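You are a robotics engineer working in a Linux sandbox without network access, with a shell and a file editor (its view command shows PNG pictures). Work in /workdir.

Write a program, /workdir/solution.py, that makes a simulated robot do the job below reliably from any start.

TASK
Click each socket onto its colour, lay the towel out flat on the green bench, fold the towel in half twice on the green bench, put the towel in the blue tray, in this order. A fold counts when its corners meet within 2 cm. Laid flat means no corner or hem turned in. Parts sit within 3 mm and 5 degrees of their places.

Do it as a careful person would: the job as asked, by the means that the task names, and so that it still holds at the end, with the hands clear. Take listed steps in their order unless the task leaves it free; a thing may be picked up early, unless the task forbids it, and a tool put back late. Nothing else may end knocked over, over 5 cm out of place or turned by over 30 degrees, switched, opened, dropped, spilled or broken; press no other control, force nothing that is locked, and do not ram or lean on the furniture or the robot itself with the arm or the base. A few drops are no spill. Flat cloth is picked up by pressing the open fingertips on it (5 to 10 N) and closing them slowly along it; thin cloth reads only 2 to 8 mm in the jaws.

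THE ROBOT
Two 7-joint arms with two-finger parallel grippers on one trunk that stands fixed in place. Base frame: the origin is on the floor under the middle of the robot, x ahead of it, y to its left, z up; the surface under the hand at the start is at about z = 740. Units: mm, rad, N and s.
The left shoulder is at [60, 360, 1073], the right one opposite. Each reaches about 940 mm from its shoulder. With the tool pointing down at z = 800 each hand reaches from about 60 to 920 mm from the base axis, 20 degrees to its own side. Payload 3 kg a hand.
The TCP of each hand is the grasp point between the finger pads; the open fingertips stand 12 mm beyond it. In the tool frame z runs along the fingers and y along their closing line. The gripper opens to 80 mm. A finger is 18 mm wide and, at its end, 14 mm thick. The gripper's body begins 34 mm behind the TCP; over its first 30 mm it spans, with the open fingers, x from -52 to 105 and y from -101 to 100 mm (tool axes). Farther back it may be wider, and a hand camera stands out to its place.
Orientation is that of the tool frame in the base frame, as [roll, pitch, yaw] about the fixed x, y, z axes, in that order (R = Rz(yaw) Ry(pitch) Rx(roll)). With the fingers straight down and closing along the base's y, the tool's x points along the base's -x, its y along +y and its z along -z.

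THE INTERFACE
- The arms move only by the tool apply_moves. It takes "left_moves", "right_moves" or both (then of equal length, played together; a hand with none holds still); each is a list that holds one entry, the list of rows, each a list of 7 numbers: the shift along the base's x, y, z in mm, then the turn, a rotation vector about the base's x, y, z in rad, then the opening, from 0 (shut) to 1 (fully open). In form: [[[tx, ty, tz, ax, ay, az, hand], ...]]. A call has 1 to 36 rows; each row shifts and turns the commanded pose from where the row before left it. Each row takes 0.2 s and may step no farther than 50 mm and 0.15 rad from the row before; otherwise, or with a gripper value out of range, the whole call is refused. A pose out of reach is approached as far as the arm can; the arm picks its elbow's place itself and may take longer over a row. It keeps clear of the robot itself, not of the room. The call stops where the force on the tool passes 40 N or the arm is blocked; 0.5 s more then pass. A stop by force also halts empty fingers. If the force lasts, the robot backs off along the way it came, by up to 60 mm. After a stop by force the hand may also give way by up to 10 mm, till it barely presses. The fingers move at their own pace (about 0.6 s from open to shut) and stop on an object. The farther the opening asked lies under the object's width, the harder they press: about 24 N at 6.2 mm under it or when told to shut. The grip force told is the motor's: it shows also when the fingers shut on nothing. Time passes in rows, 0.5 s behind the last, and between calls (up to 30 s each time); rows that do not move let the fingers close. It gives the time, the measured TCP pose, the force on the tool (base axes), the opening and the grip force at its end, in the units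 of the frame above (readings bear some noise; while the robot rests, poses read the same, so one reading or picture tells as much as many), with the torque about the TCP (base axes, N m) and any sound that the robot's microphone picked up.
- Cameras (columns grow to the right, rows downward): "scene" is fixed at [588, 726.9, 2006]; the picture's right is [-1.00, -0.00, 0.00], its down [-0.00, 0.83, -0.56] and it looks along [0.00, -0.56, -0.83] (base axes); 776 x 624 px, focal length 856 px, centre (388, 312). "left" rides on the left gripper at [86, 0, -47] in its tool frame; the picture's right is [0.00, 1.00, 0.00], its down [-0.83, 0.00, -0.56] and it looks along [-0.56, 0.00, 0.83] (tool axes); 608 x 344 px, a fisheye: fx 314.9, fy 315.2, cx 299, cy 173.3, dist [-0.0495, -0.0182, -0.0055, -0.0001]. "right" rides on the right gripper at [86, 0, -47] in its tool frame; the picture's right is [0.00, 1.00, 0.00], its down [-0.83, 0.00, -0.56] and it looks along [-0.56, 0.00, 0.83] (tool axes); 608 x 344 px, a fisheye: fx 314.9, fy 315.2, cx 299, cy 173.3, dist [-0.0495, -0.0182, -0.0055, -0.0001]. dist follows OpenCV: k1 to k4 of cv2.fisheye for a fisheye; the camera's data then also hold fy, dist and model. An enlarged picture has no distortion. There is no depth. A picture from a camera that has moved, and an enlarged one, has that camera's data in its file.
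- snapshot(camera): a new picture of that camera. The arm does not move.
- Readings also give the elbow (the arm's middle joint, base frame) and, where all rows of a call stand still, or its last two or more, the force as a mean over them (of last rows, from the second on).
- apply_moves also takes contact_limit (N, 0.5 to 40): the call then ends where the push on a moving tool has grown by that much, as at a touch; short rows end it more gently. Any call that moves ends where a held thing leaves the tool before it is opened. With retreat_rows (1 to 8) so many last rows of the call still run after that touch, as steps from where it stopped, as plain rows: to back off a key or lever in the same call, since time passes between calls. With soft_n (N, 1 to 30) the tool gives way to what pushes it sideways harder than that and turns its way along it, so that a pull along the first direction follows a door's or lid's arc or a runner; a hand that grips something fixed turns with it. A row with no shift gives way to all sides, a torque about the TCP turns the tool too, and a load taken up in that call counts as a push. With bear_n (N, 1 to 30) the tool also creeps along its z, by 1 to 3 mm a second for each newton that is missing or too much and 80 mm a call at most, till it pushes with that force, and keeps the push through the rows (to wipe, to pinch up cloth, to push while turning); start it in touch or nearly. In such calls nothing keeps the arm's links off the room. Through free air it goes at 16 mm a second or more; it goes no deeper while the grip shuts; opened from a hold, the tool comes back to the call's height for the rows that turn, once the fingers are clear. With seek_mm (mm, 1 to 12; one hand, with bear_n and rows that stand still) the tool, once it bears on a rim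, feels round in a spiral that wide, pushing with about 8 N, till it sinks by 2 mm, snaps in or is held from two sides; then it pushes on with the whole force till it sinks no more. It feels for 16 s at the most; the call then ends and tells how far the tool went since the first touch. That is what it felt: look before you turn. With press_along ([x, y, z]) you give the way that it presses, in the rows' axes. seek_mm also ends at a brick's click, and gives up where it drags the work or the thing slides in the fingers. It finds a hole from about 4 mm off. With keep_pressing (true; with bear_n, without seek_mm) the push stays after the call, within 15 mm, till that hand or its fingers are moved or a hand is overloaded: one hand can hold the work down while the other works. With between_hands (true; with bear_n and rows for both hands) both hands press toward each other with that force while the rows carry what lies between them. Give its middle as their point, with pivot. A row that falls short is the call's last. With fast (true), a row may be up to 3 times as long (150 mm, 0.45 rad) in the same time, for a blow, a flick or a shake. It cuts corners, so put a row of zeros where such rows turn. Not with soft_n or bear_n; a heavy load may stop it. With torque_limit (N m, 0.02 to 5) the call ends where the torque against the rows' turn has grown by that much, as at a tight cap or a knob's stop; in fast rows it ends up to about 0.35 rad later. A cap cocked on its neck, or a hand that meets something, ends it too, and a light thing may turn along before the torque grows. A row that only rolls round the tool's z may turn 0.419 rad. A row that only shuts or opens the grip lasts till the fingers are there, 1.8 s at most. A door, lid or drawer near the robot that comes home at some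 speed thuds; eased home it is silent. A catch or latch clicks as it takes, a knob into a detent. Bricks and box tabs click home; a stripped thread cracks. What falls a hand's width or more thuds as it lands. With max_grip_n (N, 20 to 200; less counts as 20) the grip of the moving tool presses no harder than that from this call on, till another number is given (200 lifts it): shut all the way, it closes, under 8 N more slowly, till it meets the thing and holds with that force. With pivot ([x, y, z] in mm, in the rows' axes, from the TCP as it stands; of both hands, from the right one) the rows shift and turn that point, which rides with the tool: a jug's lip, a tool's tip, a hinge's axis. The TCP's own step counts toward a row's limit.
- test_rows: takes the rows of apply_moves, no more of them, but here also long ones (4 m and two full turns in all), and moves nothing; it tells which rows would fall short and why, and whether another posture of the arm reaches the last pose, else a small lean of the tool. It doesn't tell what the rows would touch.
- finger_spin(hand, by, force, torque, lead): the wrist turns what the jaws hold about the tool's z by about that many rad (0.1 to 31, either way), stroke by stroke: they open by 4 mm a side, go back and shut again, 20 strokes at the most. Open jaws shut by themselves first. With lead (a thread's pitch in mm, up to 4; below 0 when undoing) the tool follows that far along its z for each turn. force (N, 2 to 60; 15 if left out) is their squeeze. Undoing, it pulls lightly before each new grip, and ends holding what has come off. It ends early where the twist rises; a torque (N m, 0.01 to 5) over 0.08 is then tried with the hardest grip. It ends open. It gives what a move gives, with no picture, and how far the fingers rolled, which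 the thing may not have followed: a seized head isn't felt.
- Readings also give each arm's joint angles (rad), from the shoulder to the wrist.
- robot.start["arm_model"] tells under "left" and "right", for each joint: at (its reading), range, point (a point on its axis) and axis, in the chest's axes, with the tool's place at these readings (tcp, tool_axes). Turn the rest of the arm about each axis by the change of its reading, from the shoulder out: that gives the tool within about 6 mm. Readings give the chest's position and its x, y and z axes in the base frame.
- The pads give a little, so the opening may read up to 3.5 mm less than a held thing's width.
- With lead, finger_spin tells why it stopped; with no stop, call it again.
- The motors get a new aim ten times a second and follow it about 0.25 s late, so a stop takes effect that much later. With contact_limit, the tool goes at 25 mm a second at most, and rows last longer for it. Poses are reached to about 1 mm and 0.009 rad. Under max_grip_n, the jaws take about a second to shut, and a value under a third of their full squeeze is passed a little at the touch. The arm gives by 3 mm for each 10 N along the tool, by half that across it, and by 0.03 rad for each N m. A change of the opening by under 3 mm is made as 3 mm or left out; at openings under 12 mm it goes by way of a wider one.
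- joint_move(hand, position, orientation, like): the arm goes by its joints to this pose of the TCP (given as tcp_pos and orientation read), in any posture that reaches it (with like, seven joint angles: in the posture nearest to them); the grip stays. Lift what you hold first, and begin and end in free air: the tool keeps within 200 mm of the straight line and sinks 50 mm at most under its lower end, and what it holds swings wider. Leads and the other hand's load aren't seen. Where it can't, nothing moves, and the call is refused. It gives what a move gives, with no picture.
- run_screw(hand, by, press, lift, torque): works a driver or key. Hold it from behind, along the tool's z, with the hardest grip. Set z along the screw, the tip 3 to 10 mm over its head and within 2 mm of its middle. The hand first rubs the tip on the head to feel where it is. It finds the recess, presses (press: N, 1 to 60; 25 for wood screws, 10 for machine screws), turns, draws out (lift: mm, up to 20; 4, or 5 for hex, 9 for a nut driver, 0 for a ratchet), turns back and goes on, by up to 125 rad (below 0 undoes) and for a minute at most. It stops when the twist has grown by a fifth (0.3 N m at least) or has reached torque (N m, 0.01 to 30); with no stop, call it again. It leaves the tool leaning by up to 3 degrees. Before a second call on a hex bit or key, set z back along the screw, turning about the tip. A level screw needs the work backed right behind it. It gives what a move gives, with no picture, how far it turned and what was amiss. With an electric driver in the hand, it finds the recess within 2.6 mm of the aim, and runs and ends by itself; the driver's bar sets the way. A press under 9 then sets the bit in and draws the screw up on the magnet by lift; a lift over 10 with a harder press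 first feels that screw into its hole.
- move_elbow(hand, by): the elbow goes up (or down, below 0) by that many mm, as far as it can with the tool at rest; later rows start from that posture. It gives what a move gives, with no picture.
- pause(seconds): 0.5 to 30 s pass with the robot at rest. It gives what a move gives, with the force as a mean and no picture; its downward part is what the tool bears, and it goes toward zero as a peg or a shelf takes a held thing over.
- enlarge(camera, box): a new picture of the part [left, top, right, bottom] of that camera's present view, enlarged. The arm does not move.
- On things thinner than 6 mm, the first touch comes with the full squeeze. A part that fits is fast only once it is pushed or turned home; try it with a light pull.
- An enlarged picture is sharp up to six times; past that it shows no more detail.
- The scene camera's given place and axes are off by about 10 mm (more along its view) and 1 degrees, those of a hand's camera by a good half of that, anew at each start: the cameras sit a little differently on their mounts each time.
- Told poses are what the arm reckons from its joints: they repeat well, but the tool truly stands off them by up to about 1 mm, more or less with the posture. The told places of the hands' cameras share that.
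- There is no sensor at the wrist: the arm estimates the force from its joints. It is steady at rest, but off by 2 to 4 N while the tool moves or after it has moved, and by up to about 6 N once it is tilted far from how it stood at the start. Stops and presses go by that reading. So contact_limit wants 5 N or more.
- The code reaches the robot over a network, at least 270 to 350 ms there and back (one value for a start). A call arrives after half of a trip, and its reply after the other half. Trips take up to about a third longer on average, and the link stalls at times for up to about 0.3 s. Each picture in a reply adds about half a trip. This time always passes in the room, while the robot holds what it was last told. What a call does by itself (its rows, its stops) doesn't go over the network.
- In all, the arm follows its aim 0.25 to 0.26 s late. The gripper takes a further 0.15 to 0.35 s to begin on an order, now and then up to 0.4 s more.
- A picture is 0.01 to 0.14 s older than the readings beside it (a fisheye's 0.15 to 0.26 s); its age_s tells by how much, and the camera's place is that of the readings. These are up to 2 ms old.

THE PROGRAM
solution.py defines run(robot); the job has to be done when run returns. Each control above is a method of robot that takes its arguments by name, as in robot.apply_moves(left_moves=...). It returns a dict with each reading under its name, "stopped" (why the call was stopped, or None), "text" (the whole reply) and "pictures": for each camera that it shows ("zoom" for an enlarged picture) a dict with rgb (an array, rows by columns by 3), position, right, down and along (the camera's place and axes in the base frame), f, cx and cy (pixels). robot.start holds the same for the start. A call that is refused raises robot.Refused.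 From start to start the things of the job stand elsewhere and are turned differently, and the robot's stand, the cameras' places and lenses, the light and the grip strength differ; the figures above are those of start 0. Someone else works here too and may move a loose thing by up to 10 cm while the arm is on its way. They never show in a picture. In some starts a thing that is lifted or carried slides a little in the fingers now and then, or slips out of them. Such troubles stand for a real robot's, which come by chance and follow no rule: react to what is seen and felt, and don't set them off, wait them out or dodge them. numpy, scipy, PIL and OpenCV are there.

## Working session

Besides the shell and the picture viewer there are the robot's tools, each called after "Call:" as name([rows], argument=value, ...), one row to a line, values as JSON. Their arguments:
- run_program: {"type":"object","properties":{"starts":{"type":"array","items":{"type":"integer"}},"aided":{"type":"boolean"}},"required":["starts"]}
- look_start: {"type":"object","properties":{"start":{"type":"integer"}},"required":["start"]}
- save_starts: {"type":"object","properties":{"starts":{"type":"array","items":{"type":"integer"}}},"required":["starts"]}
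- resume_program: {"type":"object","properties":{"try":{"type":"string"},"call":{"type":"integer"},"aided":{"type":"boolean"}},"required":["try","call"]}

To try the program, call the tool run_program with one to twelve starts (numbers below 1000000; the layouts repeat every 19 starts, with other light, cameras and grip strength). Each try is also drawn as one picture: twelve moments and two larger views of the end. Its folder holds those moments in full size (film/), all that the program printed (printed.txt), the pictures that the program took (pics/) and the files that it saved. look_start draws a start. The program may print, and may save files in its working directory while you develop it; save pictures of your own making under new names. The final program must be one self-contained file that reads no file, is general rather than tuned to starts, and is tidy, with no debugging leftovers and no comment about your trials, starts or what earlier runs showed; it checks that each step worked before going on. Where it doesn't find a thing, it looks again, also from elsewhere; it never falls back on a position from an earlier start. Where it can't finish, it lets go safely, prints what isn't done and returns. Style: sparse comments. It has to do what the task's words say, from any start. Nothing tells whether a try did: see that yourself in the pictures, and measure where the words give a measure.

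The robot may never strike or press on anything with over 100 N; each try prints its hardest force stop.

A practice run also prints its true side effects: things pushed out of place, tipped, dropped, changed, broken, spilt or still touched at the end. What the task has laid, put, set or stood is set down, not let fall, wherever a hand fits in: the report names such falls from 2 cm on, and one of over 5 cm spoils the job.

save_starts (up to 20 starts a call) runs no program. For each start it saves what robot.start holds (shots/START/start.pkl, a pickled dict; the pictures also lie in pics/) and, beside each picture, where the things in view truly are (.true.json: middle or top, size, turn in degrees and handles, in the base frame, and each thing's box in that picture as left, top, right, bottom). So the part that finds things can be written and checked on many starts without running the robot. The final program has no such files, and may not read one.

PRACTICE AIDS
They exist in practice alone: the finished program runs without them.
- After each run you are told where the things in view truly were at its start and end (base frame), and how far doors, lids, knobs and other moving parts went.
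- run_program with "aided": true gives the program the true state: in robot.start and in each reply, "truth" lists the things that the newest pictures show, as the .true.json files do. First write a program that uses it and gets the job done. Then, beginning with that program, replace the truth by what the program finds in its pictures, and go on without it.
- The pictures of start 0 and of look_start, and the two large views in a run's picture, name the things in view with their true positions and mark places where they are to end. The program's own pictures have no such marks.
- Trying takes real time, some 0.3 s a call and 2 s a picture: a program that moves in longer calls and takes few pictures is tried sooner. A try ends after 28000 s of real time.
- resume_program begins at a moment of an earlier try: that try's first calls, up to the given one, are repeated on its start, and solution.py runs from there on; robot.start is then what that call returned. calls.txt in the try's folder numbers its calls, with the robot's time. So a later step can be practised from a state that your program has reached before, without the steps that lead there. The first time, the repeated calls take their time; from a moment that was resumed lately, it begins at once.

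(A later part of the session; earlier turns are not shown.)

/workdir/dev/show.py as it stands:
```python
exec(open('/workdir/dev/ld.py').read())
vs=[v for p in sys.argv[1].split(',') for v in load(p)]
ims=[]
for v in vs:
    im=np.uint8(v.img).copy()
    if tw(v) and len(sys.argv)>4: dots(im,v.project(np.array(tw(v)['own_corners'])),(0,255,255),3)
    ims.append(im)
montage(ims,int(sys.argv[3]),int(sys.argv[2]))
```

Call:
run_program(starts=[380,381,383,393,396,398,413,409,416,401,405,410], aided=true)

```text
start 380: the program ran to its end; ended at 1318 s after 596 calls; force stops 0; side effects: towel tray was pushed out of place; picture: runs/057_start380/film.png
truly, at the start (base frame, mm): socket rail middle [511.0, 109.0, 763.0], turned 93.0 degrees; banded socket middle [442.0, 174.0, 768.0], turned 19.0 degrees; banded socket middle [523.0, 249.0, 768.0], turned -172.0 degrees; banded socket middle [349.0, 233.0, 768.0], turned 80.0 degrees; banded socket middle [554.0, 168.0, 768.0], turned 155.0 degrees; banded socket middle [617.0, 246.0, 768.0], turned 58.0 degrees; banded socket middle [310.0, 221.0, 768.0], turned -10.0 degrees; banded socket middle [373.0, 178.0, 768.0], turned -160.0 degrees; banded socket middle [299.0, 295.0, 754.0], turned -175.0 degrees; towel middle [445.0, -216.0, 759.0], its own corners [[482.0, -239.0, 741.0], [529.0, -127.0, 743.0], [366.0, -178.0, 741.0], [393.0, -355.0, 748.0]], 29% lying open; green bench top [670.0, -160.0, 740.0], turned -90.0 degrees; towel tray top [487.0, -468.0, 744.0], turned -84.0 degrees; socket board middle [467.0, 175.0, 746.0], turned -90.0 degrees; blue tray middle [487.0, -468.0, 755.0], turned -84.0 degrees
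truly, at the end (base frame, mm): socket rail middle [512.0, 110.0, 763.0], turned 93.0 degrees; banded socket middle [655.0, 117.0, 782.0], turned 9.0 degrees; banded socket middle [619.0, 115.0, 782.0], turned -154.0 degrees; banded socket middle [582.0, 113.0, 782.0], turned 100.0 degrees; banded socket middle [544.0, 112.0, 782.0], turned -161.0 degrees; banded socket middle [504.0, 110.0, 782.0], turned 77.0 degrees; banded socket middle [462.0, 108.0, 782.0], turned 10.0 degrees; banded socket middle [418.0, 105.0, 782.0], turned -141.0 degrees; banded socket middle [371.0, 103.0, 782.0], turned 139.0 degrees; towel middle [560.0, -187.0, 743.0], its own corners [[753.0, -32.0, 741.0], [747.0, -306.0, 741.0], [390.0, -210.0, 741.0], [384.0, -10.0, 756.0]], 80% lying open; green bench top [670.0, -160.0, 740.0], turned -90.0 degrees; towel tray top [557.0, -568.0, 744.0], turned -90.0 degrees; socket board middle [468.0, 175.0, 746.0], turned -90.0 degrees

start 381: the program ran to its end; ended at 1045 s after 490 calls; force stops 0; side effects: none; picture: runs/057_start381/film.png
truly, at the start (base frame, mm): socket rail middle [508.0, 73.0, 763.0], turned 87.0 degrees; banded socket middle [380.0, 153.0, 768.0], turned -46.0 degrees; banded socket middle [473.0, 164.0, 768.0], turned 34.0 degrees; banded socket middle [287.0, 255.0, 749.0], turned 16.0 degrees; banded socket middle [486.0, 235.0, 768.0], turned -100.0 degrees; banded socket middle [599.0, 256.0, 768.0], turned 48.0 degrees; banded socket middle [328.0, 136.0, 768.0], turned -19.0 degrees; banded socket middle [560.0, 173.0, 768.0], turned 158.0 degrees; banded socket middle [427.0, 160.0, 768.0], turned -8.0 degrees; towel middle [481.0, -207.0, 759.0], its own corners [[507.0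, -233.0, 741.0], [554.0, -121.0, 746.0], [446.0, -127.0, 741.0], [407.0, -338.0, 754.0]], 30% lying open; green bench top [670.0, -160.0, 740.0], turned -90.0 degrees; towel tray top [443.0, -479.0, 744.0], turned -102.0 degrees; socket board middle [461.0, 155.0, 746.0], turned -82.0 degrees; blue tray middle [443.0, -479.0, 755.0], turned -102.0 degrees
truly, at the end (base frame, mm): socket rail middle [506.0, 62.0, 762.0], turned 86.0 degrees; banded socket middle [649.0, 50.0, 775.0], turned -23.0 degrees; banded socket middle [613.0, 52.0, 776.0], turned 47.0 degrees; banded socket middle [576.0, 54.0, 778.0], turned 28.0 degrees; banded socket middle [538.0, 57.0, 779.0], turned -86.0 degrees; banded socket middle [499.0, 59.0, 781.0], turned 61.0 degrees; banded socket middle [457.0, 62.0, 782.0], turned -5.0 degrees; banded socket middle [413.0, 65.0, 784.0], turned 171.0 degrees; banded socket middle [365.0, 68.0, 787.0], turned 5.0 degrees; towel middle [447.0, -462.0, 748.0], its own corners [[551.0, -383.0, 745.0], [545.0, -405.0, 750.0], [545.0, -384.0, 753.0], [547.0, -384.0, 752.0]], 26% lying open; green bench top [670.0, -160.0, 740.0], turned -90.0 degrees; towel tray top [442.0, -479.0, 744.0], turned -103.0 degrees; blue tray middle [442.0, -479.0, 755.0], turned -103.0 degrees

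start 383: the program ran to its end; ended at 1463 s after 755 calls; force stops 0; side effects: none; picture: runs/057_start383/film.png
truly, at the start (base frame, mm): socket rail middle [465.0, 112.0, 763.0], turned -90.0 degrees; banded socket middle [504.0, 254.0, 768.0], turned 75.0 degrees; banded socket middle [570.0, 194.0, 768.0], turned 88.0 degrees; banded socket middle [275.0, 211.0, 749.0], turned 67.0 degrees; banded socket middle [442.0, 228.0, 768.0], turned -1.0 degrees; banded socket middle [480.0, 220.0, 768.0], turned -88.0 degrees; banded socket middle [409.0, 185.0, 768.0], turned -11.0 degrees; banded socket middle [311.0, 254.0, 768.0], turned -117.0 degrees; banded socket middle [373.0, 244.0, 768.0], turned 21.0 degrees; towel middle [434.0, -137.0, 765.0], its own corners [[455.0, -172.0, 741.0], [519.0, -80.0, 745.0], [405.0, -52.0, 741.0], [366.0, -241.0, 741.0]], 21% lying open; green bench top [670.0, -160.0, 740.0], turned -90.0 degrees; towel tray top [505.0, -515.0, 744.0], turned -94.0 degrees; socket board middle [465.0, 170.0, 746.0], turned -90.0 degrees; blue tray middle [505.0, -515.0, 755.0], turned -94.0 degrees
truly, at the end (base frame, mm): socket rail middle [466.0, 111.0, 763.0], turned -90.0 degrees; banded socket middle [323.0, 111.0, 782.0], turned 101.0 degrees; banded socket middle [359.0, 111.0, 782.0], turned 105.0 degrees; banded socket middle [420.0, 161.0, 761.0], turned 82.0 degrees; banded socket middle [434.0, 111.0, 782.0], turned 16.0 degrees; banded socket middle [474.0, 111.0, 782.0], turned -62.0 degrees; banded socket middle [516.0, 111.0, 782.0], turned 6.0 degrees; banded socket middle [560.0, 111.0, 782.0], turned -101.0 degrees; banded socket middle [607.0, 111.0, 782.0], turned 38.0 degrees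; towel middle [513.0, -498.0, 749.0], its own corners [[609.0, -410.0, 745.0], [608.0, -439.0, 750.0], [607.0, -414.0, 747.0], [605.0, -410.0, 747.0]], 26% lying open; green bench top [670.0, -160.0, 740.0], turned -90.0 degrees; towel tray top [506.0, -514.0, 744.0], turned -94.0 degrees; blue tray middle [506.0, -514.0, 755.0], turned -94.0 degrees

start 393: the program ran to its end; ended at 1386 s after 640 calls; force stops 0; side effects: towel tray was pushed out of place; picture: runs/057_start393/film.png
truly, at the start (base frame, mm): socket rail middle [567.0, 266.0, 763.0], turned -88.0 degrees; banded socket middle [473.0, 328.0, 768.0], turned -43.0 degrees; banded socket middle [581.0, 314.0, 768.0], turned -178.0 degrees; banded socket middle [732.0, 360.0, 768.0], turned -90.0 degrees; banded socket middle [666.0, 349.0, 768.0], turned 136.0 degrees; banded socket middle [592.0, 442.0, 750.0], turned -162.0 degrees; banded socket middle [548.0, 406.0, 768.0], turned 83.0 degrees; banded socket middle [673.0, 403.0, 768.0], turned -176.0 degrees; banded socket middle [487.0, 453.0, 754.0], turned -169.0 degrees; towel middle [610.0, -14.0, 761.0], its own corners [[638.0, -51.0, 741.0], [716.0, 42.0, 744.0], [564.0, 52.0, 741.0], [540.0, -132.0, 741.0]], 26% lying open; green bench top [770.0, -10.0, 740.0], turned -90.0 degrees; towel tray top [568.0, -329.0, 744.0], turned -104.0 degrees; socket board middle [565.0, 324.0, 746.0], turned -88.0 degrees; blue tray middle [568.0, -329.0, 755.0], turned -104.0 degrees
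truly, at the end (base frame, mm): socket rail middle [568.0, 266.0, 763.0], turned -88.0 degrees; banded socket middle [425.0, 261.0, 782.0], turned -22.0 degrees; banded socket middle [461.0, 262.0, 782.0], turned -107.0 degrees; banded socket middle [498.0, 263.0, 782.0], turned -71.0 degrees; banded socket middle [536.0, 264.0, 782.0], turned 154.0 degrees; banded socket middle [576.0, 266.0, 782.0], turned 34.0 degrees; banded socket middle [618.0, 267.0, 782.0], turned 103.0 degrees; banded socket middle [662.0, 269.0, 782.0], turned -157.0 degrees; banded socket middle [709.0, 270.0, 782.0], turned 33.0 degrees; towel middle [583.0, -11.0, 746.0], its own corners [[589.0, 115.0, 744.0], [588.0, 107.0, 753.0], [604.0, 104.0, 741.0], [589.0, 115.0, 743.0]], 25% lying open; green bench top [770.0, -10.0, 740.0], turned -90.0 degrees; towel tray top [589.0, -419.0, 744.0], turned -90.0 degrees; socket board middle [565.0, 323.0, 746.0], turned -88.0 degrees

start 396: the program ran to its end; ended at 939 s after 475 calls; force stops 1, the hardest at 40 N; side effects: none; picture: runs/057_start396/film.png
truly, at the start (base frame, mm): socket rail middle [451.0, 213.0, 763.0], turned -96.0 degrees; banded socket middle [380.0, 306.0, 768.0], turned -164.0 degrees; banded socket middle [608.0, 268.0, 768.0], turned -11.0 degrees; banded socket middle [325.0, 352.0, 768.0], turned -96.0 degrees; banded socket middle [609.0, 310.0, 768.0], turned 142.0 degrees; banded socket middle [542.0, 289.0, 768.0], turned 20.0 degrees; banded socket middle [323.0, 314.0, 768.0], turned 6.0 degrees; banded socket middle [421.0, 290.0, 768.0], turned -106.0 degrees; banded socket middle [517.0, 354.0, 768.0], turned -153.0 degrees; towel middle [513.0, -98.0, 762.0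], its own corners [[547.0, -103.0, 741.0], [577.0, 9.0, 744.0], [474.0, -19.0, 741.0], [498.0, -249.0, 741.0]], 26% lying open; green bench top [670.0, -60.0, 740.0], turned -90.0 degrees; towel tray top [472.0, -396.0, 744.0], turned -115.0 degrees; socket board middle [457.0, 270.0, 746.0], turned -96.0 degrees
truly, at the end (base frame, mm): socket rail middle [452.0, 214.0, 763.0], turned -96.0 degrees; banded socket middle [310.0, 229.0, 782.0], turned -157.0 degrees; banded socket middle [346.0, 225.0, 782.0], turned 7.0 degrees; banded socket middle [382.0, 222.0, 782.0], turned -84.0 degrees; banded socket middle [420.0, 218.0, 782.0], turned -172.0 degrees; banded socket middle [460.0, 214.0, 782.0], turned 30.0 degrees; banded socket middle [502.0, 209.0, 782.0], turned 43.0 degrees; banded socket middle [545.0, 205.0, 782.0], turned -95.0 degrees; banded socket middle [592.0, 200.0, 782.0], turned -143.0 degrees; towel middle [483.0, -379.0, 748.0], its own corners [[597.0, -351.0, 753.0], [595.0, -325.0, 754.0], [598.0, -327.0, 747.0], [602.0, -330.0, 745.0]], 27% lying open; green bench top [670.0, -60.0, 740.0], turned -90.0 degrees; towel tray top [471.0, -396.0, 744.0], turned -115.0 degrees; blue tray middle [471.0, -396.0, 755.0], turned -115.0 degrees; socket board middle [457.0, 271.0, 746.0], turned -96.0 degrees

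start 398: the program ran to its end; ended at 1352 s after 665 calls; force stops 0; side effects: towel tray was pushed out of place; picture: runs/057_start398/film.png
truly, at the start (base frame, mm): socket rail middle [465.0, 112.0, 763.0], turned -90.0 degrees; banded socket middle [562.0, 190.0, 768.0], turned 138.0 degrees; banded socket middle [630.0, 241.0, 768.0], turned 126.0 degrees; banded socket middle [315.0, 293.0, 749.0], turned -174.0 degrees; banded socket middle [342.0, 187.0, 768.0], turned 13.0 degrees; banded socket middle [517.0, 233.0, 768.0], turned -4.0 degrees; banded socket middle [390.0, 168.0, 768.0], turned -128.0 degrees; banded socket middle [486.0, 181.0, 768.0], turned 46.0 degrees; banded socket middle [428.0, 246.0, 768.0], turned -94.0 degrees; towel middle [517.0, -145.0, 762.0], its own corners [[541.0, -165.0, 741.0], [615.0, -61.0, 741.0], [519.0, -64.0, 742.0], [458.0, -274.0, 747.0]], 24% lying open; green bench top [670.0, -160.0, 740.0], turned -90.0 degrees; towel tray top [496.0, -483.0, 744.0], turned -63.0 degrees; socket board middle [465.0, 170.0, 746.0], turned -90.0 degrees; blue tray middle [496.0, -483.0, 755.0], turned -63.0 degrees
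truly, at the end (base frame, mm): socket rail middle [464.0, 110.0, 763.0], turned -90.0 degrees; banded socket middle [321.0, 111.0, 782.0], turned 156.0 degrees; banded socket middle [357.0, 111.0, 782.0], turned 141.0 degrees; banded socket middle [393.0, 111.0, 782.0], turned -124.0 degrees; banded socket middle [432.0, 111.0, 782.0], turned 29.0 degrees; banded socket middle [472.0, 110.0, 782.0], turned 14.0 degrees; banded socket middle [514.0, 110.0, 782.0], turned -76.0 degrees; banded socket middle [558.0, 110.0, 782.0], turned 67.0 degrees; banded socket middle [605.0, 109.0, 782.0], turned -75.0 degrees; towel middle [485.0, -166.0, 743.0], its own corners [[383.0, 10.0, 741.0], [386.0, 12.0, 746.0], [689.0, -195.0, 741.0], [685.0, -203.0, 741.0]], 50% lying open; green bench top [670.0, -160.0, 740.0], turned -90.0 degrees; towel tray top [560.0, -565.0, 744.0], turned -90.0 degrees; socket board middle [465.0, 170.0, 746.0], turned -90.0 degrees

start 413: the program ran to its end; ended at 1309 s after 585 calls; force stops 2, the hardest at 40 N; side effects: none; picture: runs/057_start413/film.png
truly, at the start (base frame, mm): socket rail middle [480.0, 125.0, 763.0], turned -90.0 degrees; banded socket middle [557.0, 181.0, 768.0], turned -86.0 degrees; banded socket middle [536.0, 243.0, 768.0], turned 33.0 degrees; banded socket middle [326.0, 215.0, 768.0], turned 79.0 degrees; banded socket middle [420.0, 232.0, 768.0], turned 112.0 degrees; banded socket middle [619.0, 204.0, 768.0], turned -90.0 degrees; banded socket middle [483.0, 207.0, 768.0], turned -166.0 degrees; banded socket middle [622.0, 255.0, 768.0], turned -24.0 degrees; banded socket middle [375.0, 197.0, 768.0], turned -107.0 degrees; towel middle [420.0, -138.0, 760.0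], its own corners [[458.0, -166.0, 741.0], [490.0, -46.0, 741.0], [372.0, -78.0, 751.0], [394.0, -301.0, 741.0]], 31% lying open; green bench top [670.0, -160.0, 740.0], turned -90.0 degrees; towel tray top [475.0, -482.0, 744.0], turned -86.0 degrees; socket board middle [479.0, 183.0, 746.0], turned -90.0 degrees
truly, at the end (base frame, mm): socket rail middle [481.0, 124.0, 763.0], turned -90.0 degrees; banded socket middle [338.0, 123.0, 782.0], turned -43.0 degrees; banded socket middle [374.0, 124.0, 782.0], turned 50.0 degrees; banded socket middle [411.0, 124.0, 782.0], turned 96.0 degrees; banded socket middle [449.0, 124.0, 782.0], turned 129.0 degrees; banded socket middle [489.0, 124.0, 782.0], turned -73.0 degrees; banded socket middle [531.0, 125.0, 782.0], turned -149.0 degrees; banded socket middle [575.0, 125.0, 782.0], turned -7.0 degrees; banded socket middle [622.0, 125.0, 782.0], turned -90.0 degrees; towel middle [479.0, -481.0, 748.0], its own corners [[559.0, -387.0, 747.0], [560.0, -386.0, 745.0], [560.0, -388.0, 749.0], [558.0, -386.0, 748.0]], 26% lying open; green bench top [670.0, -160.0, 740.0], turned -90.0 degrees; towel tray top [477.0, -483.0, 744.0], turned -86.0 degrees; blue tray middle [477.0, -483.0, 755.0], turned -86.0 degrees

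start 409: the program ran to its end; ended at 1311 s after 589 calls; force stops 0; side effects: towel tray was pushed out of place; picture: runs/057_start409/film.png
truly, at the start (base frame, mm): socket rail middle [585.0, 119.0, 762.0], turned 104.0 degrees; banded socket middle [357.0, 291.0, 768.0], turned -106.0 degrees; banded socket middle [536.0, 331.0, 748.0], turned 3.0 degrees; banded socket middle [334.0, 171.0, 768.0], turned 68.0 degrees; banded socket middle [480.0, 212.0, 768.0], turned 19.0 degrees; banded socket middle [460.0, 274.0, 768.0], turned -36.0 degrees; banded socket middle [376.0, 211.0, 768.0], turned 78.0 degrees; banded socket middle [518.0, 234.0, 768.0], turned -89.0 degrees; banded socket middle [397.0, 279.0, 768.0], turned -89.0 degrees; towel middle [466.0, -118.0, 761.0], its own corners [[490.0, -144.0, 741.0], [544.0, -45.0, 749.0], [430.0, -41.0, 741.0], [397.0, -254.0, 758.0]], 28% lying open; green bench top [670.0, -110.0, 740.0], turned -90.0 degrees; towel tray top [431.0, -357.0, 744.0], turned -87.0 degrees; socket board middle [458.0, 212.0, 746.0], turned -89.0 degrees; blue tray middle [431.0, -357.0, 755.0], turned -87.0 degrees
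truly, at the end (base frame, mm): socket rail middle [591.0, 140.0, 763.0], turned 84.0 degrees; banded socket middle [733.0, 125.0, 782.0], turned -86.0 degrees; banded socket middle [697.0, 129.0, 782.0], turned 177.0 degrees; banded socket middle [661.0, 133.0, 782.0], turned 83.0 degrees; banded socket middle [623.0, 137.0, 782.0], turned 28.0 degrees; banded socket middle [583.0, 141.0, 782.0], turned -24.0 degrees; banded socket middle [542.0, 146.0, 782.0], turned 92.0 degrees; banded socket middle [498.0, 150.0, 782.0], turned -79.0 degrees; banded socket middle [451.0, 155.0, 782.0], turned -80.0 degrees; towel middle [577.0, -150.0, 742.0], its own corners [[729.0, 12.0, 745.0], [710.0, -339.0, 760.0], [369.0, -307.0, 741.0], [426.0, 56.0, 741.0]], 90% lying open; green bench top [670.0, -110.0, 740.0], turned -90.0 degrees; towel tray top [559.0, -547.0, 744.0], turned -90.0 degrees; socket board middle [459.0, 212.0, 746.0], turned -89.0 degrees

start 416: the program ran to its end; ended at 1566 s after 969 calls; force stops 0; side effects: none; picture: runs/057_start416/film.png
truly, at the start (base frame, mm): socket rail middle [504.0, 252.0, 763.0], turned -92.0 degrees; banded socket middle [517.0, 322.0, 768.0], turned -40.0 degrees; banded socket middle [434.0, 360.0, 768.0], turned 19.0 degrees; banded socket middle [396.0, 328.0, 768.0], turned -27.0 degrees; banded socket middle [389.0, 387.0, 768.0], turned 73.0 degrees; banded socket middle [478.0, 347.0, 768.0], turned 81.0 degrees; banded socket middle [436.0, 312.0, 768.0], turned 86.0 degrees; banded socket middle [613.0, 440.0, 753.0], turned 163.0 degrees; banded socket middle [348.0, 394.0, 768.0], turned 88.0 degrees; towel middle [555.0, -10.0, 761.0], its own corners [[595.0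, -40.0, 741.0], [623.0, 81.0, 742.0], [509.0, 64.0, 741.0], [540.0, -153.0, 741.0]], 25% lying open; green bench top [720.0, -10.0, 740.0], turned -90.0 degrees; towel tray top [560.0, -373.0, 744.0], turned -80.0 degrees; socket board middle [507.0, 310.0, 746.0], turned -92.0 degrees
truly, at the end (base frame, mm): socket rail middle [506.0, 252.0, 763.0], turned -92.0 degrees; banded socket middle [351.0, 258.0, 786.0], turned -30.0 degrees; banded socket middle [399.0, 256.0, 782.0], turned 33.0 degrees; banded socket middle [436.0, 255.0, 782.0], turned -14.0 degrees; banded socket middle [474.0, 253.0, 782.0], turned 88.0 degrees; banded socket middle [514.0, 252.0, 782.0], turned 95.0 degrees; banded socket middle [556.0, 250.0, 782.0], turned 143.0 degrees; banded socket middle [600.0, 248.0, 782.0], turned -1.0 degrees; banded socket middle [647.0, 247.0, 782.0], turned 103.0 degrees; towel middle [555.0, -10.0, 761.0], its own corners [[595.0, -40.0, 741.0], [623.0, 81.0, 742.0], [509.0, 64.0, 741.0], [540.0, -153.0, 741.0]], 25% lying open; green bench top [720.0, -10.0, 740.0], turned -90.0 degrees; towel tray top [560.0, -373.0, 744.0], turned -80.0 degrees; socket board middle [507.0, 310.0, 746.0], turned -92.0 degrees; blue tray middle [560.0, -373.0, 755.0], turned -80.0 degrees

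start 401: the program ran to its end; ended at 1334 s after 579 calls; force stops 1, the hardest at 40 N; side effects: towel tray was pushed out of place; picture: runs/057_start401/film.png
truly, at the start (base frame, mm): socket rail middle [572.0, 67.0, 762.0], turned -97.0 degrees; banded socket middle [508.0, 159.0, 768.0], turned -169.0 degrees; banded socket middle [552.0, 249.0, 768.0], turned 40.0 degrees; banded socket middle [368.0, 245.0, 768.0], turned -154.0 degrees; banded socket middle [513.0, 227.0, 768.0], turned 58.0 degrees; banded socket middle [471.0, 163.0, 768.0], turned -65.0 degrees; banded socket middle [306.0, 188.0, 768.0], turned -114.0 degrees; banded socket middle [423.0, 287.0, 753.0], turned -1.0 degrees; banded socket middle [363.0, 138.0, 768.0], turned 154.0 degrees; towel middle [466.0, -168.0, 760.0], its own corners [[490.0, -194.0, 741.0], [544.0, -95.0, 750.0], [424.0, -86.0, 741.0], [405.0, -312.0, 769.0]], 28% lying open; green bench top [670.0, -160.0, 740.0], turned -90.0 degrees; towel tray top [447.0, -415.0, 744.0], turned -91.0 degrees; socket board middle [469.0, 167.0, 746.0], turned -91.0 degrees; blue tray middle [447.0, -415.0, 755.0], turned -91.0 degrees
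truly, at the end (base frame, mm): socket rail middle [554.0, -11.0, 751.0], turned -108.0 degrees; banded socket middle [418.0, 33.0, 770.0], turned -176.0 degrees; banded socket middle [452.0, 22.0, 770.0], turned 40.0 degrees; banded socket middle [488.0, 10.0, 770.0], turned -156.0 degrees; banded socket middle [524.0, -1.0, 770.0], turned 57.0 degrees; banded socket middle [562.0, -14.0, 770.0], turned -67.0 degrees; banded socket middle [602.0, -27.0, 770.0], turned -147.0 degrees; banded socket middle [643.0, -40.0, 770.0], turned 37.0 degrees; banded socket middle [688.0, -55.0, 770.0], turned 120.0 degrees; towel middle [633.0, -354.0, 744.0], its own corners [[632.0, -602.0, 761.0], [399.0, -332.0, 748.0], [707.0, -127.0, 741.0], [654.0, -360.0, 741.0]], 74% lying open; green bench top [670.0, -160.0, 740.0], turned -90.0 degrees; towel tray top [559.0, -733.0, 744.0], turned -90.0 degrees; orange t-shirt middle [967.0, -533.0, 786.0], its own corners (two of the hem, then the upper outer ends) [[868.0, -490.0, 742.0], [900.0, -509.0, 741.0], [870.0, -573.0, 770.0], [870.0, -559.0, 744.0]], the middle of its top edge [1025.0, -555.0, 819.0], 12% lying open

start 405: the program ran to its end; ended at 759 s after 392 calls; force stops 1, the hardest at 40 N; side effects: none; picture: runs/057_start405/film.png
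truly, at the start (base frame, mm): socket rail middle [539.0, 119.0, 760.0], turned 92.0 degrees; banded socket middle [453.0, 232.0, 768.0], turned -76.0 degrees; banded socket middle [642.0, 242.0, 768.0], turned -127.0 degrees; banded socket middle [362.0, 258.0, 768.0], turned -24.0 degrees; banded socket middle [535.0, 288.0, 768.0], turned -90.0 degrees; banded socket middle [594.0, 240.0, 768.0], turned -142.0 degrees; banded socket middle [412.0, 258.0, 768.0], turned 71.0 degrees; banded socket middle [542.0, 236.0, 768.0], turned 123.0 degrees; banded socket middle [665.0, 353.0, 754.0], turned -168.0 degrees; towel middle [516.0, -120.0, 760.0], its own corners [[540.0, -144.0, 741.0], [595.0, -45.0, 749.0], [485.0, -46.0, 741.0], [437.0, -253.0, 742.0]], 27% lying open; green bench top [720.0, -110.0, 740.0], turned -90.0 degrees; towel tray top [485.0, -439.0, 744.0], turned -94.0 degrees; socket board middle [515.0, 220.0, 746.0], turned -90.0 degrees; blue tray middle [485.0, -439.0, 755.0], turned -94.0 degrees
truly, at the end (base frame, mm): socket rail middle [541.0, 116.0, 759.0], turned 90.0 degrees; banded socket middle [684.0, 110.0, 776.0], turned -67.0 degrees; banded socket middle [648.0, 110.0, 777.0], turned -113.0 degrees; banded socket middle [611.0, 110.0, 777.0], turned -9.0 degrees; banded socket middle [573.0, 110.0, 777.0], turned -73.0 degrees; banded socket middle [533.0, 110.0, 776.0], turned -124.0 degrees; banded socket middle [491.0, 110.0, 777.0], turned 87.0 degrees; banded socket middle [447.0, 110.0, 777.0], turned 144.0 degrees; banded socket middle [400.0, 111.0, 777.0], turned -150.0 degrees; towel middle [484.0, -423.0, 748.0], its own corners [[565.0, -327.0, 747.0], [566.0, -328.0, 748.0], [577.0, -350.0, 749.0], [572.0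, -327.0, 745.0]], 26% lying open; green bench top [720.0, -110.0, 740.0], turned -90.0 degrees; towel tray top [481.0, -439.0, 744.0], turned -93.0 degrees; blue tray middle [481.0, -439.0, 755.0], turned -93.0 degrees

start 410: the program ran to its end; ended at 807 s after 390 calls; force stops 0; side effects: none; picture: runs/057_start410/film.png
truly, at the start (base frame, mm): socket rail middle [587.0, 112.0, 763.0], turned -95.0 degrees; banded socket middle [359.0, 159.0, 768.0], turned 157.0 degrees; banded socket middle [582.0, 246.0, 768.0], turned -52.0 degrees; banded socket middle [602.0, 298.0, 749.0], turned 1.0 degrees; banded socket middle [670.0, 240.0, 768.0], turned 39.0 degrees; banded socket middle [437.0, 179.0, 768.0], turned -89.0 degrees; banded socket middle [383.0, 92.0, 768.0], turned 4.0 degrees; banded socket middle [522.0, 301.0, 753.0], turned 1.0 degrees; banded socket middle [422.0, 244.0, 768.0], turned 36.0 degrees; towel middle [523.0, -182.0, 760.0], its own corners [[551.0, -214.0, 741.0], [598.0, -89.0, 745.0], [502.0, -104.0, 741.0], [431.0, -320.0, 743.0]], 31% lying open; green bench top [720.0, -160.0, 740.0], turned -90.0 degrees; towel tray top [461.0, -510.0, 744.0], turned -89.0 degrees; socket board middle [525.0, 171.0, 746.0], turned -87.0 degrees
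truly, at the end (base frame, mm): socket rail middle [588.0, 110.0, 763.0], turned -95.0 degrees; banded socket middle [445.0, 122.0, 782.0], turned 155.0 degrees; banded socket middle [481.0, 119.0, 782.0], turned -39.0 degrees; banded socket middle [518.0, 116.0, 782.0], turned 27.0 degrees; banded socket middle [556.0, 112.0, 782.0], turned 51.0 degrees; banded socket middle [596.0, 109.0, 782.0], turned -34.0 degrees; banded socket middle [638.0, 105.0, 782.0], turned 11.0 degrees; banded socket middle [681.0, 102.0, 782.0], turned 117.0 degrees; banded socket middle [728.0, 98.0, 782.0], turned 49.0 degrees; towel middle [462.0, -489.0, 748.0], its own corners [[547.0, -392.0, 748.0], [550.0, -412.0, 757.0], [550.0, -397.0, 745.0], [547.0, -391.0, 745.0]], 26% lying open; green bench top [720.0, -160.0, 740.0], turned -90.0 degrees; towel tray top [465.0, -508.0, 744.0], turned -89.0 degrees; blue tray middle [465.0, -508.0, 755.0], turned -89.0 degrees
```

```bash
cd /workdir; python3 dev/pk.py '057_*' all 2>&1 | cut -c1-200; for d in runs/057_*; do echo "== $d $(grep -E '^VARIANT|^SOCKETS' $d/log.txt | tr '\n' ' ') arch: $(grep '^arch' $d/log.txt | awk '{printf "%s ",$2}') spine: $(grep '^spine' $d/log.txt | awk '{printf "%s ",$2}')"; awk '/^## (spread|by one)/{n++} /^## fold 1/{printf "  [%d rounds] ",n; n=0} /^TROUBLE/&&s{printf "%s; ",substr($0,9,45)} /^SOCKETS/{s=1} END{print " +" n}' $d/log.txt; done
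```

```text
380 127 (3.40) u [  5   7 -11   0] v [  4   4 -17   8] z [15  1  4  1] max 28 pairs 28 [191 186 188 184] [5 4 4 6]
      tray u [ -3  11 -10   2] v [  5   2 -15   7] z [16  5  9  5] max 27 pairs 27 [ 96 379 100 381] [ 1  1 15  1]
381 125 (3.80) u [ 0  5  2 -8] v [ 1 -3 -1  3] z [7 7 7 1] max 16 pairs 12 [191 183 186 182] [5 2 4 5]
      tray u [-16   5   4   7] v [ 1 -3  0  3] z [10 13 12  5] max 23 pairs 23 [190 187 177 184] [4 4 2 1]
383 246 (6.00) u [-4  5  4 -5] v [ 3 -2 -4  3] z [5 3 1 1] max 11 pairs 11 [191 182 185 183] [5 6 2 4]
      tray u [-20   4   8   8] v [ 3 -1 -3  1] z [10  7  7  5] max 28 pairs 28 [194 180 177 182] [6 5 0 3]
393 115 (5.70) u [-6  4  5 -3] v [ 4 -2  0 -2] z [12  4  3  1] max 14 pairs 14 [189 188 187 188] [3 7 4 6]
393 173 (3.00) (3.50) u [  2   6   5 -13] v [ 1 -1 -3  2] z [10  4  2  1] max 19 pairs 19 [189 186 186 184] [2 3 4 2]
396 124 (4.20) u [  5   7   2 -14] v [ 0 -4 -1  5] z [7 5 2 1] max 23 pairs 20 [189 183 183 182] [4 4 4 2]
      tray u [-17   7   5   5] v [ 7 -7 -2  2] z [13 14  7  5] max 26 pairs 26 [193 187 185 186] [6 2 3 3]
398 138 (3.10) (12.10) u [ -7  12  12 -17] v [ 11   7 -20   1] z [3 1 1 1] max 35 pairs 34 [202 196 183 191] [ 4 24  8  1]
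398 170 (3.10) (2.70) (3.10) u [ 168  166 -167 -167] v [ 0 -4  1  3] z [4 1 5 7] max 349 pairs 349 [200 253 204 376] [44  4  2 40]
405 102 (4.20) u [  3   6   6 -15] v [ 3 -4 -7  8] z [4 3 1 1] max 24 pairs 24 [188 183 189 186] [8 5 7 2]
      tray u [-17   6   6   6] v [ 8 -4 -5  2] z [9 8 7 5] max 26 pairs 25 [194 185 182 183] [7 3 3 3]
410 99 (3.10) (3.10) (5.20) u [  3   6   3 -13] v [-2 -2 -2  5] z [12  2  1  1] max 20 pairs 20 [194 183 187 188] [7 3 3 3]
      tray u [-14   6   7   1] v [ 0 -1 -1  2] z [17  7  5  5] max 24 pairs 22 [190 187 186 190] [4 4 3 3]
413 105 (3.80) u [ -4   8  12 -15] v [ 4  0  2 -6] z [ 8 11  1  3] max 29 pairs 29 [ 79 650  86 660] [2 8 8 4]
413 163 (3.50) u [ 0  6  3 -8] v [ 2  3  0 -5] z [4 4 2 1] max 16 pairs 12 [ 73 639  92 665] [2 0 4 9]
      tray u [-1  1  0  1] v [ 1 -1  0  1] z [9 8 7 5] max 4 pairs 4 [193 186 181 188] [7 5 1 2]
== runs/057_start380 VARIANT 60 56 SOCKETS done 381.40  arch: 6.10  spine: 11.90 
  [6 rounds] the towel does not lie neatly in the tray;  +6
== runs/057_start381 VARIANT 68 56 SOCKETS done 426.10  arch: 5.30  spine: 13.70 
  [7 rounds]  +0
== runs/057_start383 VARIANT 60 56 SOCKETS FAILED sockets not clicked on: orange  arch: 5.00  spine: 12.50 
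  [10 rounds]  +0
== runs/057_start393 VARIANT 60 66 SOCKETS done 386.80  arch: 5.10 4.90  spine: 4.60 3.80 
  [5 rounds] the second fold is not neat;   [7 rounds] the second fold is not neat;  +0
== runs/057_start396 VARIANT 60 56 SOCKETS done 372.80  arch: 4.80  spine: 13.40 
  [7 rounds]  +0
== runs/057_start398 VARIANT 60 56 SOCKETS done 590.50  arch: 4.70  spine: 
  [2 rounds] the second fold is not neat;   [4 rounds] the fingers missed the towel;   [2 rounds] the first fold is not neat;  +0
== runs/057_start401 VARIANT 60 66 SOCKETS done 649.40  arch:  spine: 
 +11
== runs/057_start405 VARIANT 60 56 SOCKETS done 381.70  arch: 6.70  spine: 14.40 
  [3 rounds]  +0
== runs/057_start409 VARIANT 60 66 SOCKETS done 458.00  arch:  spine: 
 +15
== runs/057_start410 VARIANT 60 56 SOCKETS done 401.60  arch: 6.10  spine: 14.90 
  [2 rounds]  +0
== runs/057_start413 VARIANT 60 66 SOCKETS done 290.90  arch: 4.90 4.60  spine: 3.50 8.40 
  [4 rounds] the second fold is not neat;   [6 rounds]  +0
== runs/057_start416 VARIANT 60 56  arch:  spine: 
 +
```

```bash
cd /workdir; ls runs/057_start405 | tail -22 | tr '\n' ' '; ls runs/057_start413 | tail -22 | tr '\n' ' '; python3 dev/show.py '057_start405/v09[67]*,057_start405/v10[0-9]*' 380 4
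```

```text
v091_views_round.pkl v092_views_round.pkl v093_views_round.pkl v094_genexpr.pkl v095_genexpr.pkl v096_take_both_layers.pkl v097_take_both_layers.pkl v098_fold_again.pkl v099_views_round.pkl v100_views_round.pkl v101_views_round.pkl v102_views_round.pkl v103_overlook.pkl v104_genexpr.pkl v105_scoop.pkl v106_overlook.pkl v107_overlook.pkl v108_near_views.pkl v109_near_views.pkl v110_overlook.pkl v111_overlook.pkl v112_run.pkl v152_views_round.pkl v153_views_round.pkl v154_views_round.pkl v155_genexpr.pkl v156_genexpr.pkl v157_take_both_layers.pkl v158_take_both_layers.pkl v159_fold_again.pkl v160_views_round.pkl v161_views_round.pkl v162_views_round.pkl v163_views_round.pkl v164_overlook.pkl v165_genexpr.pkl v166_scoop.pkl v167_overlook.pkl v168_overlook.pkl v169_near_views.pkl v170_near_views.pkl v171_overlook.pkl v172_overlook.pkl v173_run.pkl 
```

View /workdir/dev/v.png

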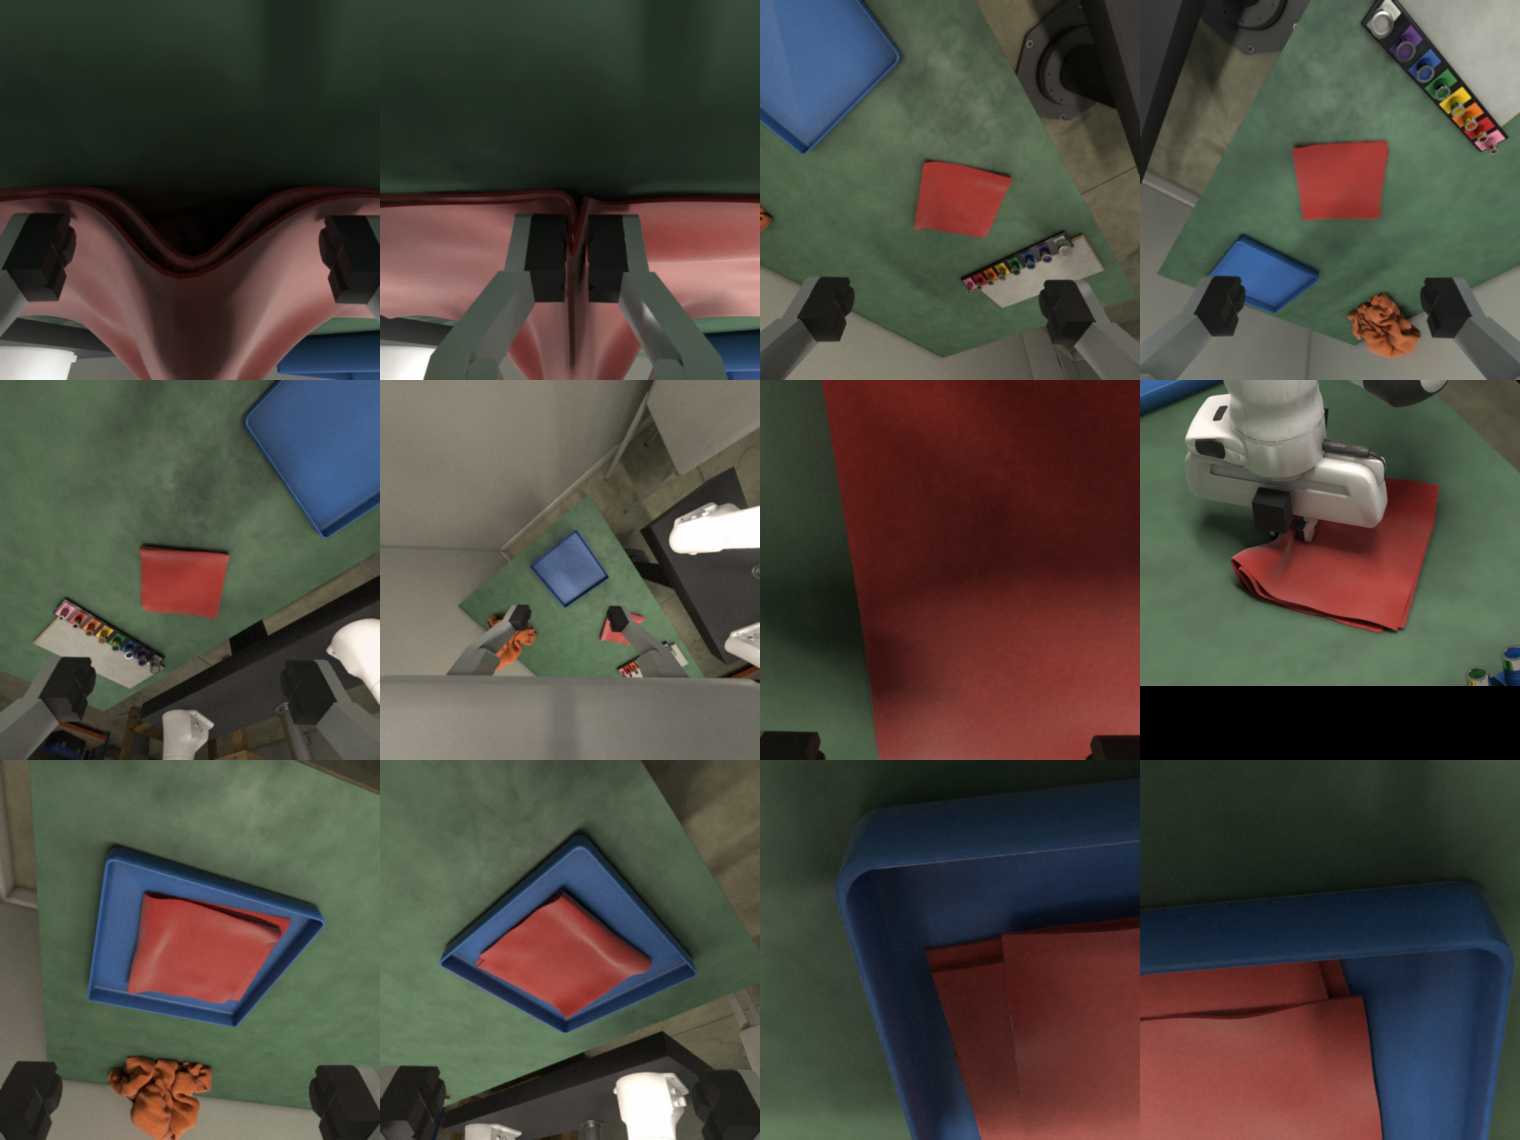

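```bash
cd /workdir; python3 dev/show.py '057_start413/v15[78]*,057_start413/v16[6-9]*,057_start413/v170*,057_start383/v249*,057_start383/v25[0-3]*,057_start381/v128*,057_start381/v13[0-2]*' 380 4; for s in 413 383 381 405 396 410; do grep -A3 '^spine' runs/057_start$s/log.txt | tail -4 | head -3 | cut -c1-150; done
```

```text
spine 8.40 66 v166_scoop open 0.22 z [2, 1, 4, 4] d [11, 10, 6, 4, 4, 15]
  #559 t=1249 26  (r [554.3,-594.1,763.3] (-1 -1 -1) 8.10 42)   | stops so far: 2, the hardest at 40 N
  #560 t=1251 1  (r [554.3,-594.1,763.3] (-1 0 -1) 29.90 0)   | stops so far: 2, the hardest at 40 N
spine 12.50 56 v249_scoop open 0.23 z [1, 6, 3, 1] d [5, 11, 3, 11, 11, 12]
  #730 t=1408 26  (r [557.0,-608.1,764.5] (0 -2 0) 12.20 34)  
  #731 t=1409 1  (r [556.9,-608.3,764.5] (0 -1 1) 30.20 0)  
spine 13.70 56 v128_scoop open 0.23 z [1, 7, 8, 7] d [10, 7, 4, 12, 16, 4]
  #464 t=986 26  (r [558.5,-657.3,765.5] (1 2 3) 12.50 25)  
  #465 t=988 1  (r [558.7,-656.4,764.2] (3 2 1) 29.50 0)  
spine 14.40 56 v105_scoop open 0.23 z [1, 3, 4, 1] d [4, 8, 16, 24, 10, 23]
  #366 t=701 26  (r [561.3,-596.4,763.6] (-2 0 -1) 12.70 22)   | stops so far: 1, the hardest at 40 N
  #367 t=702 1  (r [561.3,-596.3,762.6] (-3 0 -1) 29.80 0)   | stops so far: 1, the hardest at 40 N
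spine 13.40 56 v127_scoop open 0.23 z [10, 8, 2, 1] d [14, 8, 17, 13, 11, 24]
  #450 t=884 26  (r [559.4,-523.8,764.6] (0 2 1) 11.50 26)   | stops so far: 1, the hardest at 40 N
  #451 t=886 1  (r [559.1,-523.7,764.4] (0 2 0) 29.70 0)   | stops so far: 1, the hardest at 40 N
spine 14.90 56 v102_scoop open 0.23 z [2, 15, 1, 1] d [14, 18, 17, 1, 18, 14]
  #364 t=744 25  (r [555.5,-616.9,763.9] (0 1 2) 14.10 24)  
  #365 t=746 1  (r [555.4,-616.9,763.9] (0 1 1) 30.00 0)  
```

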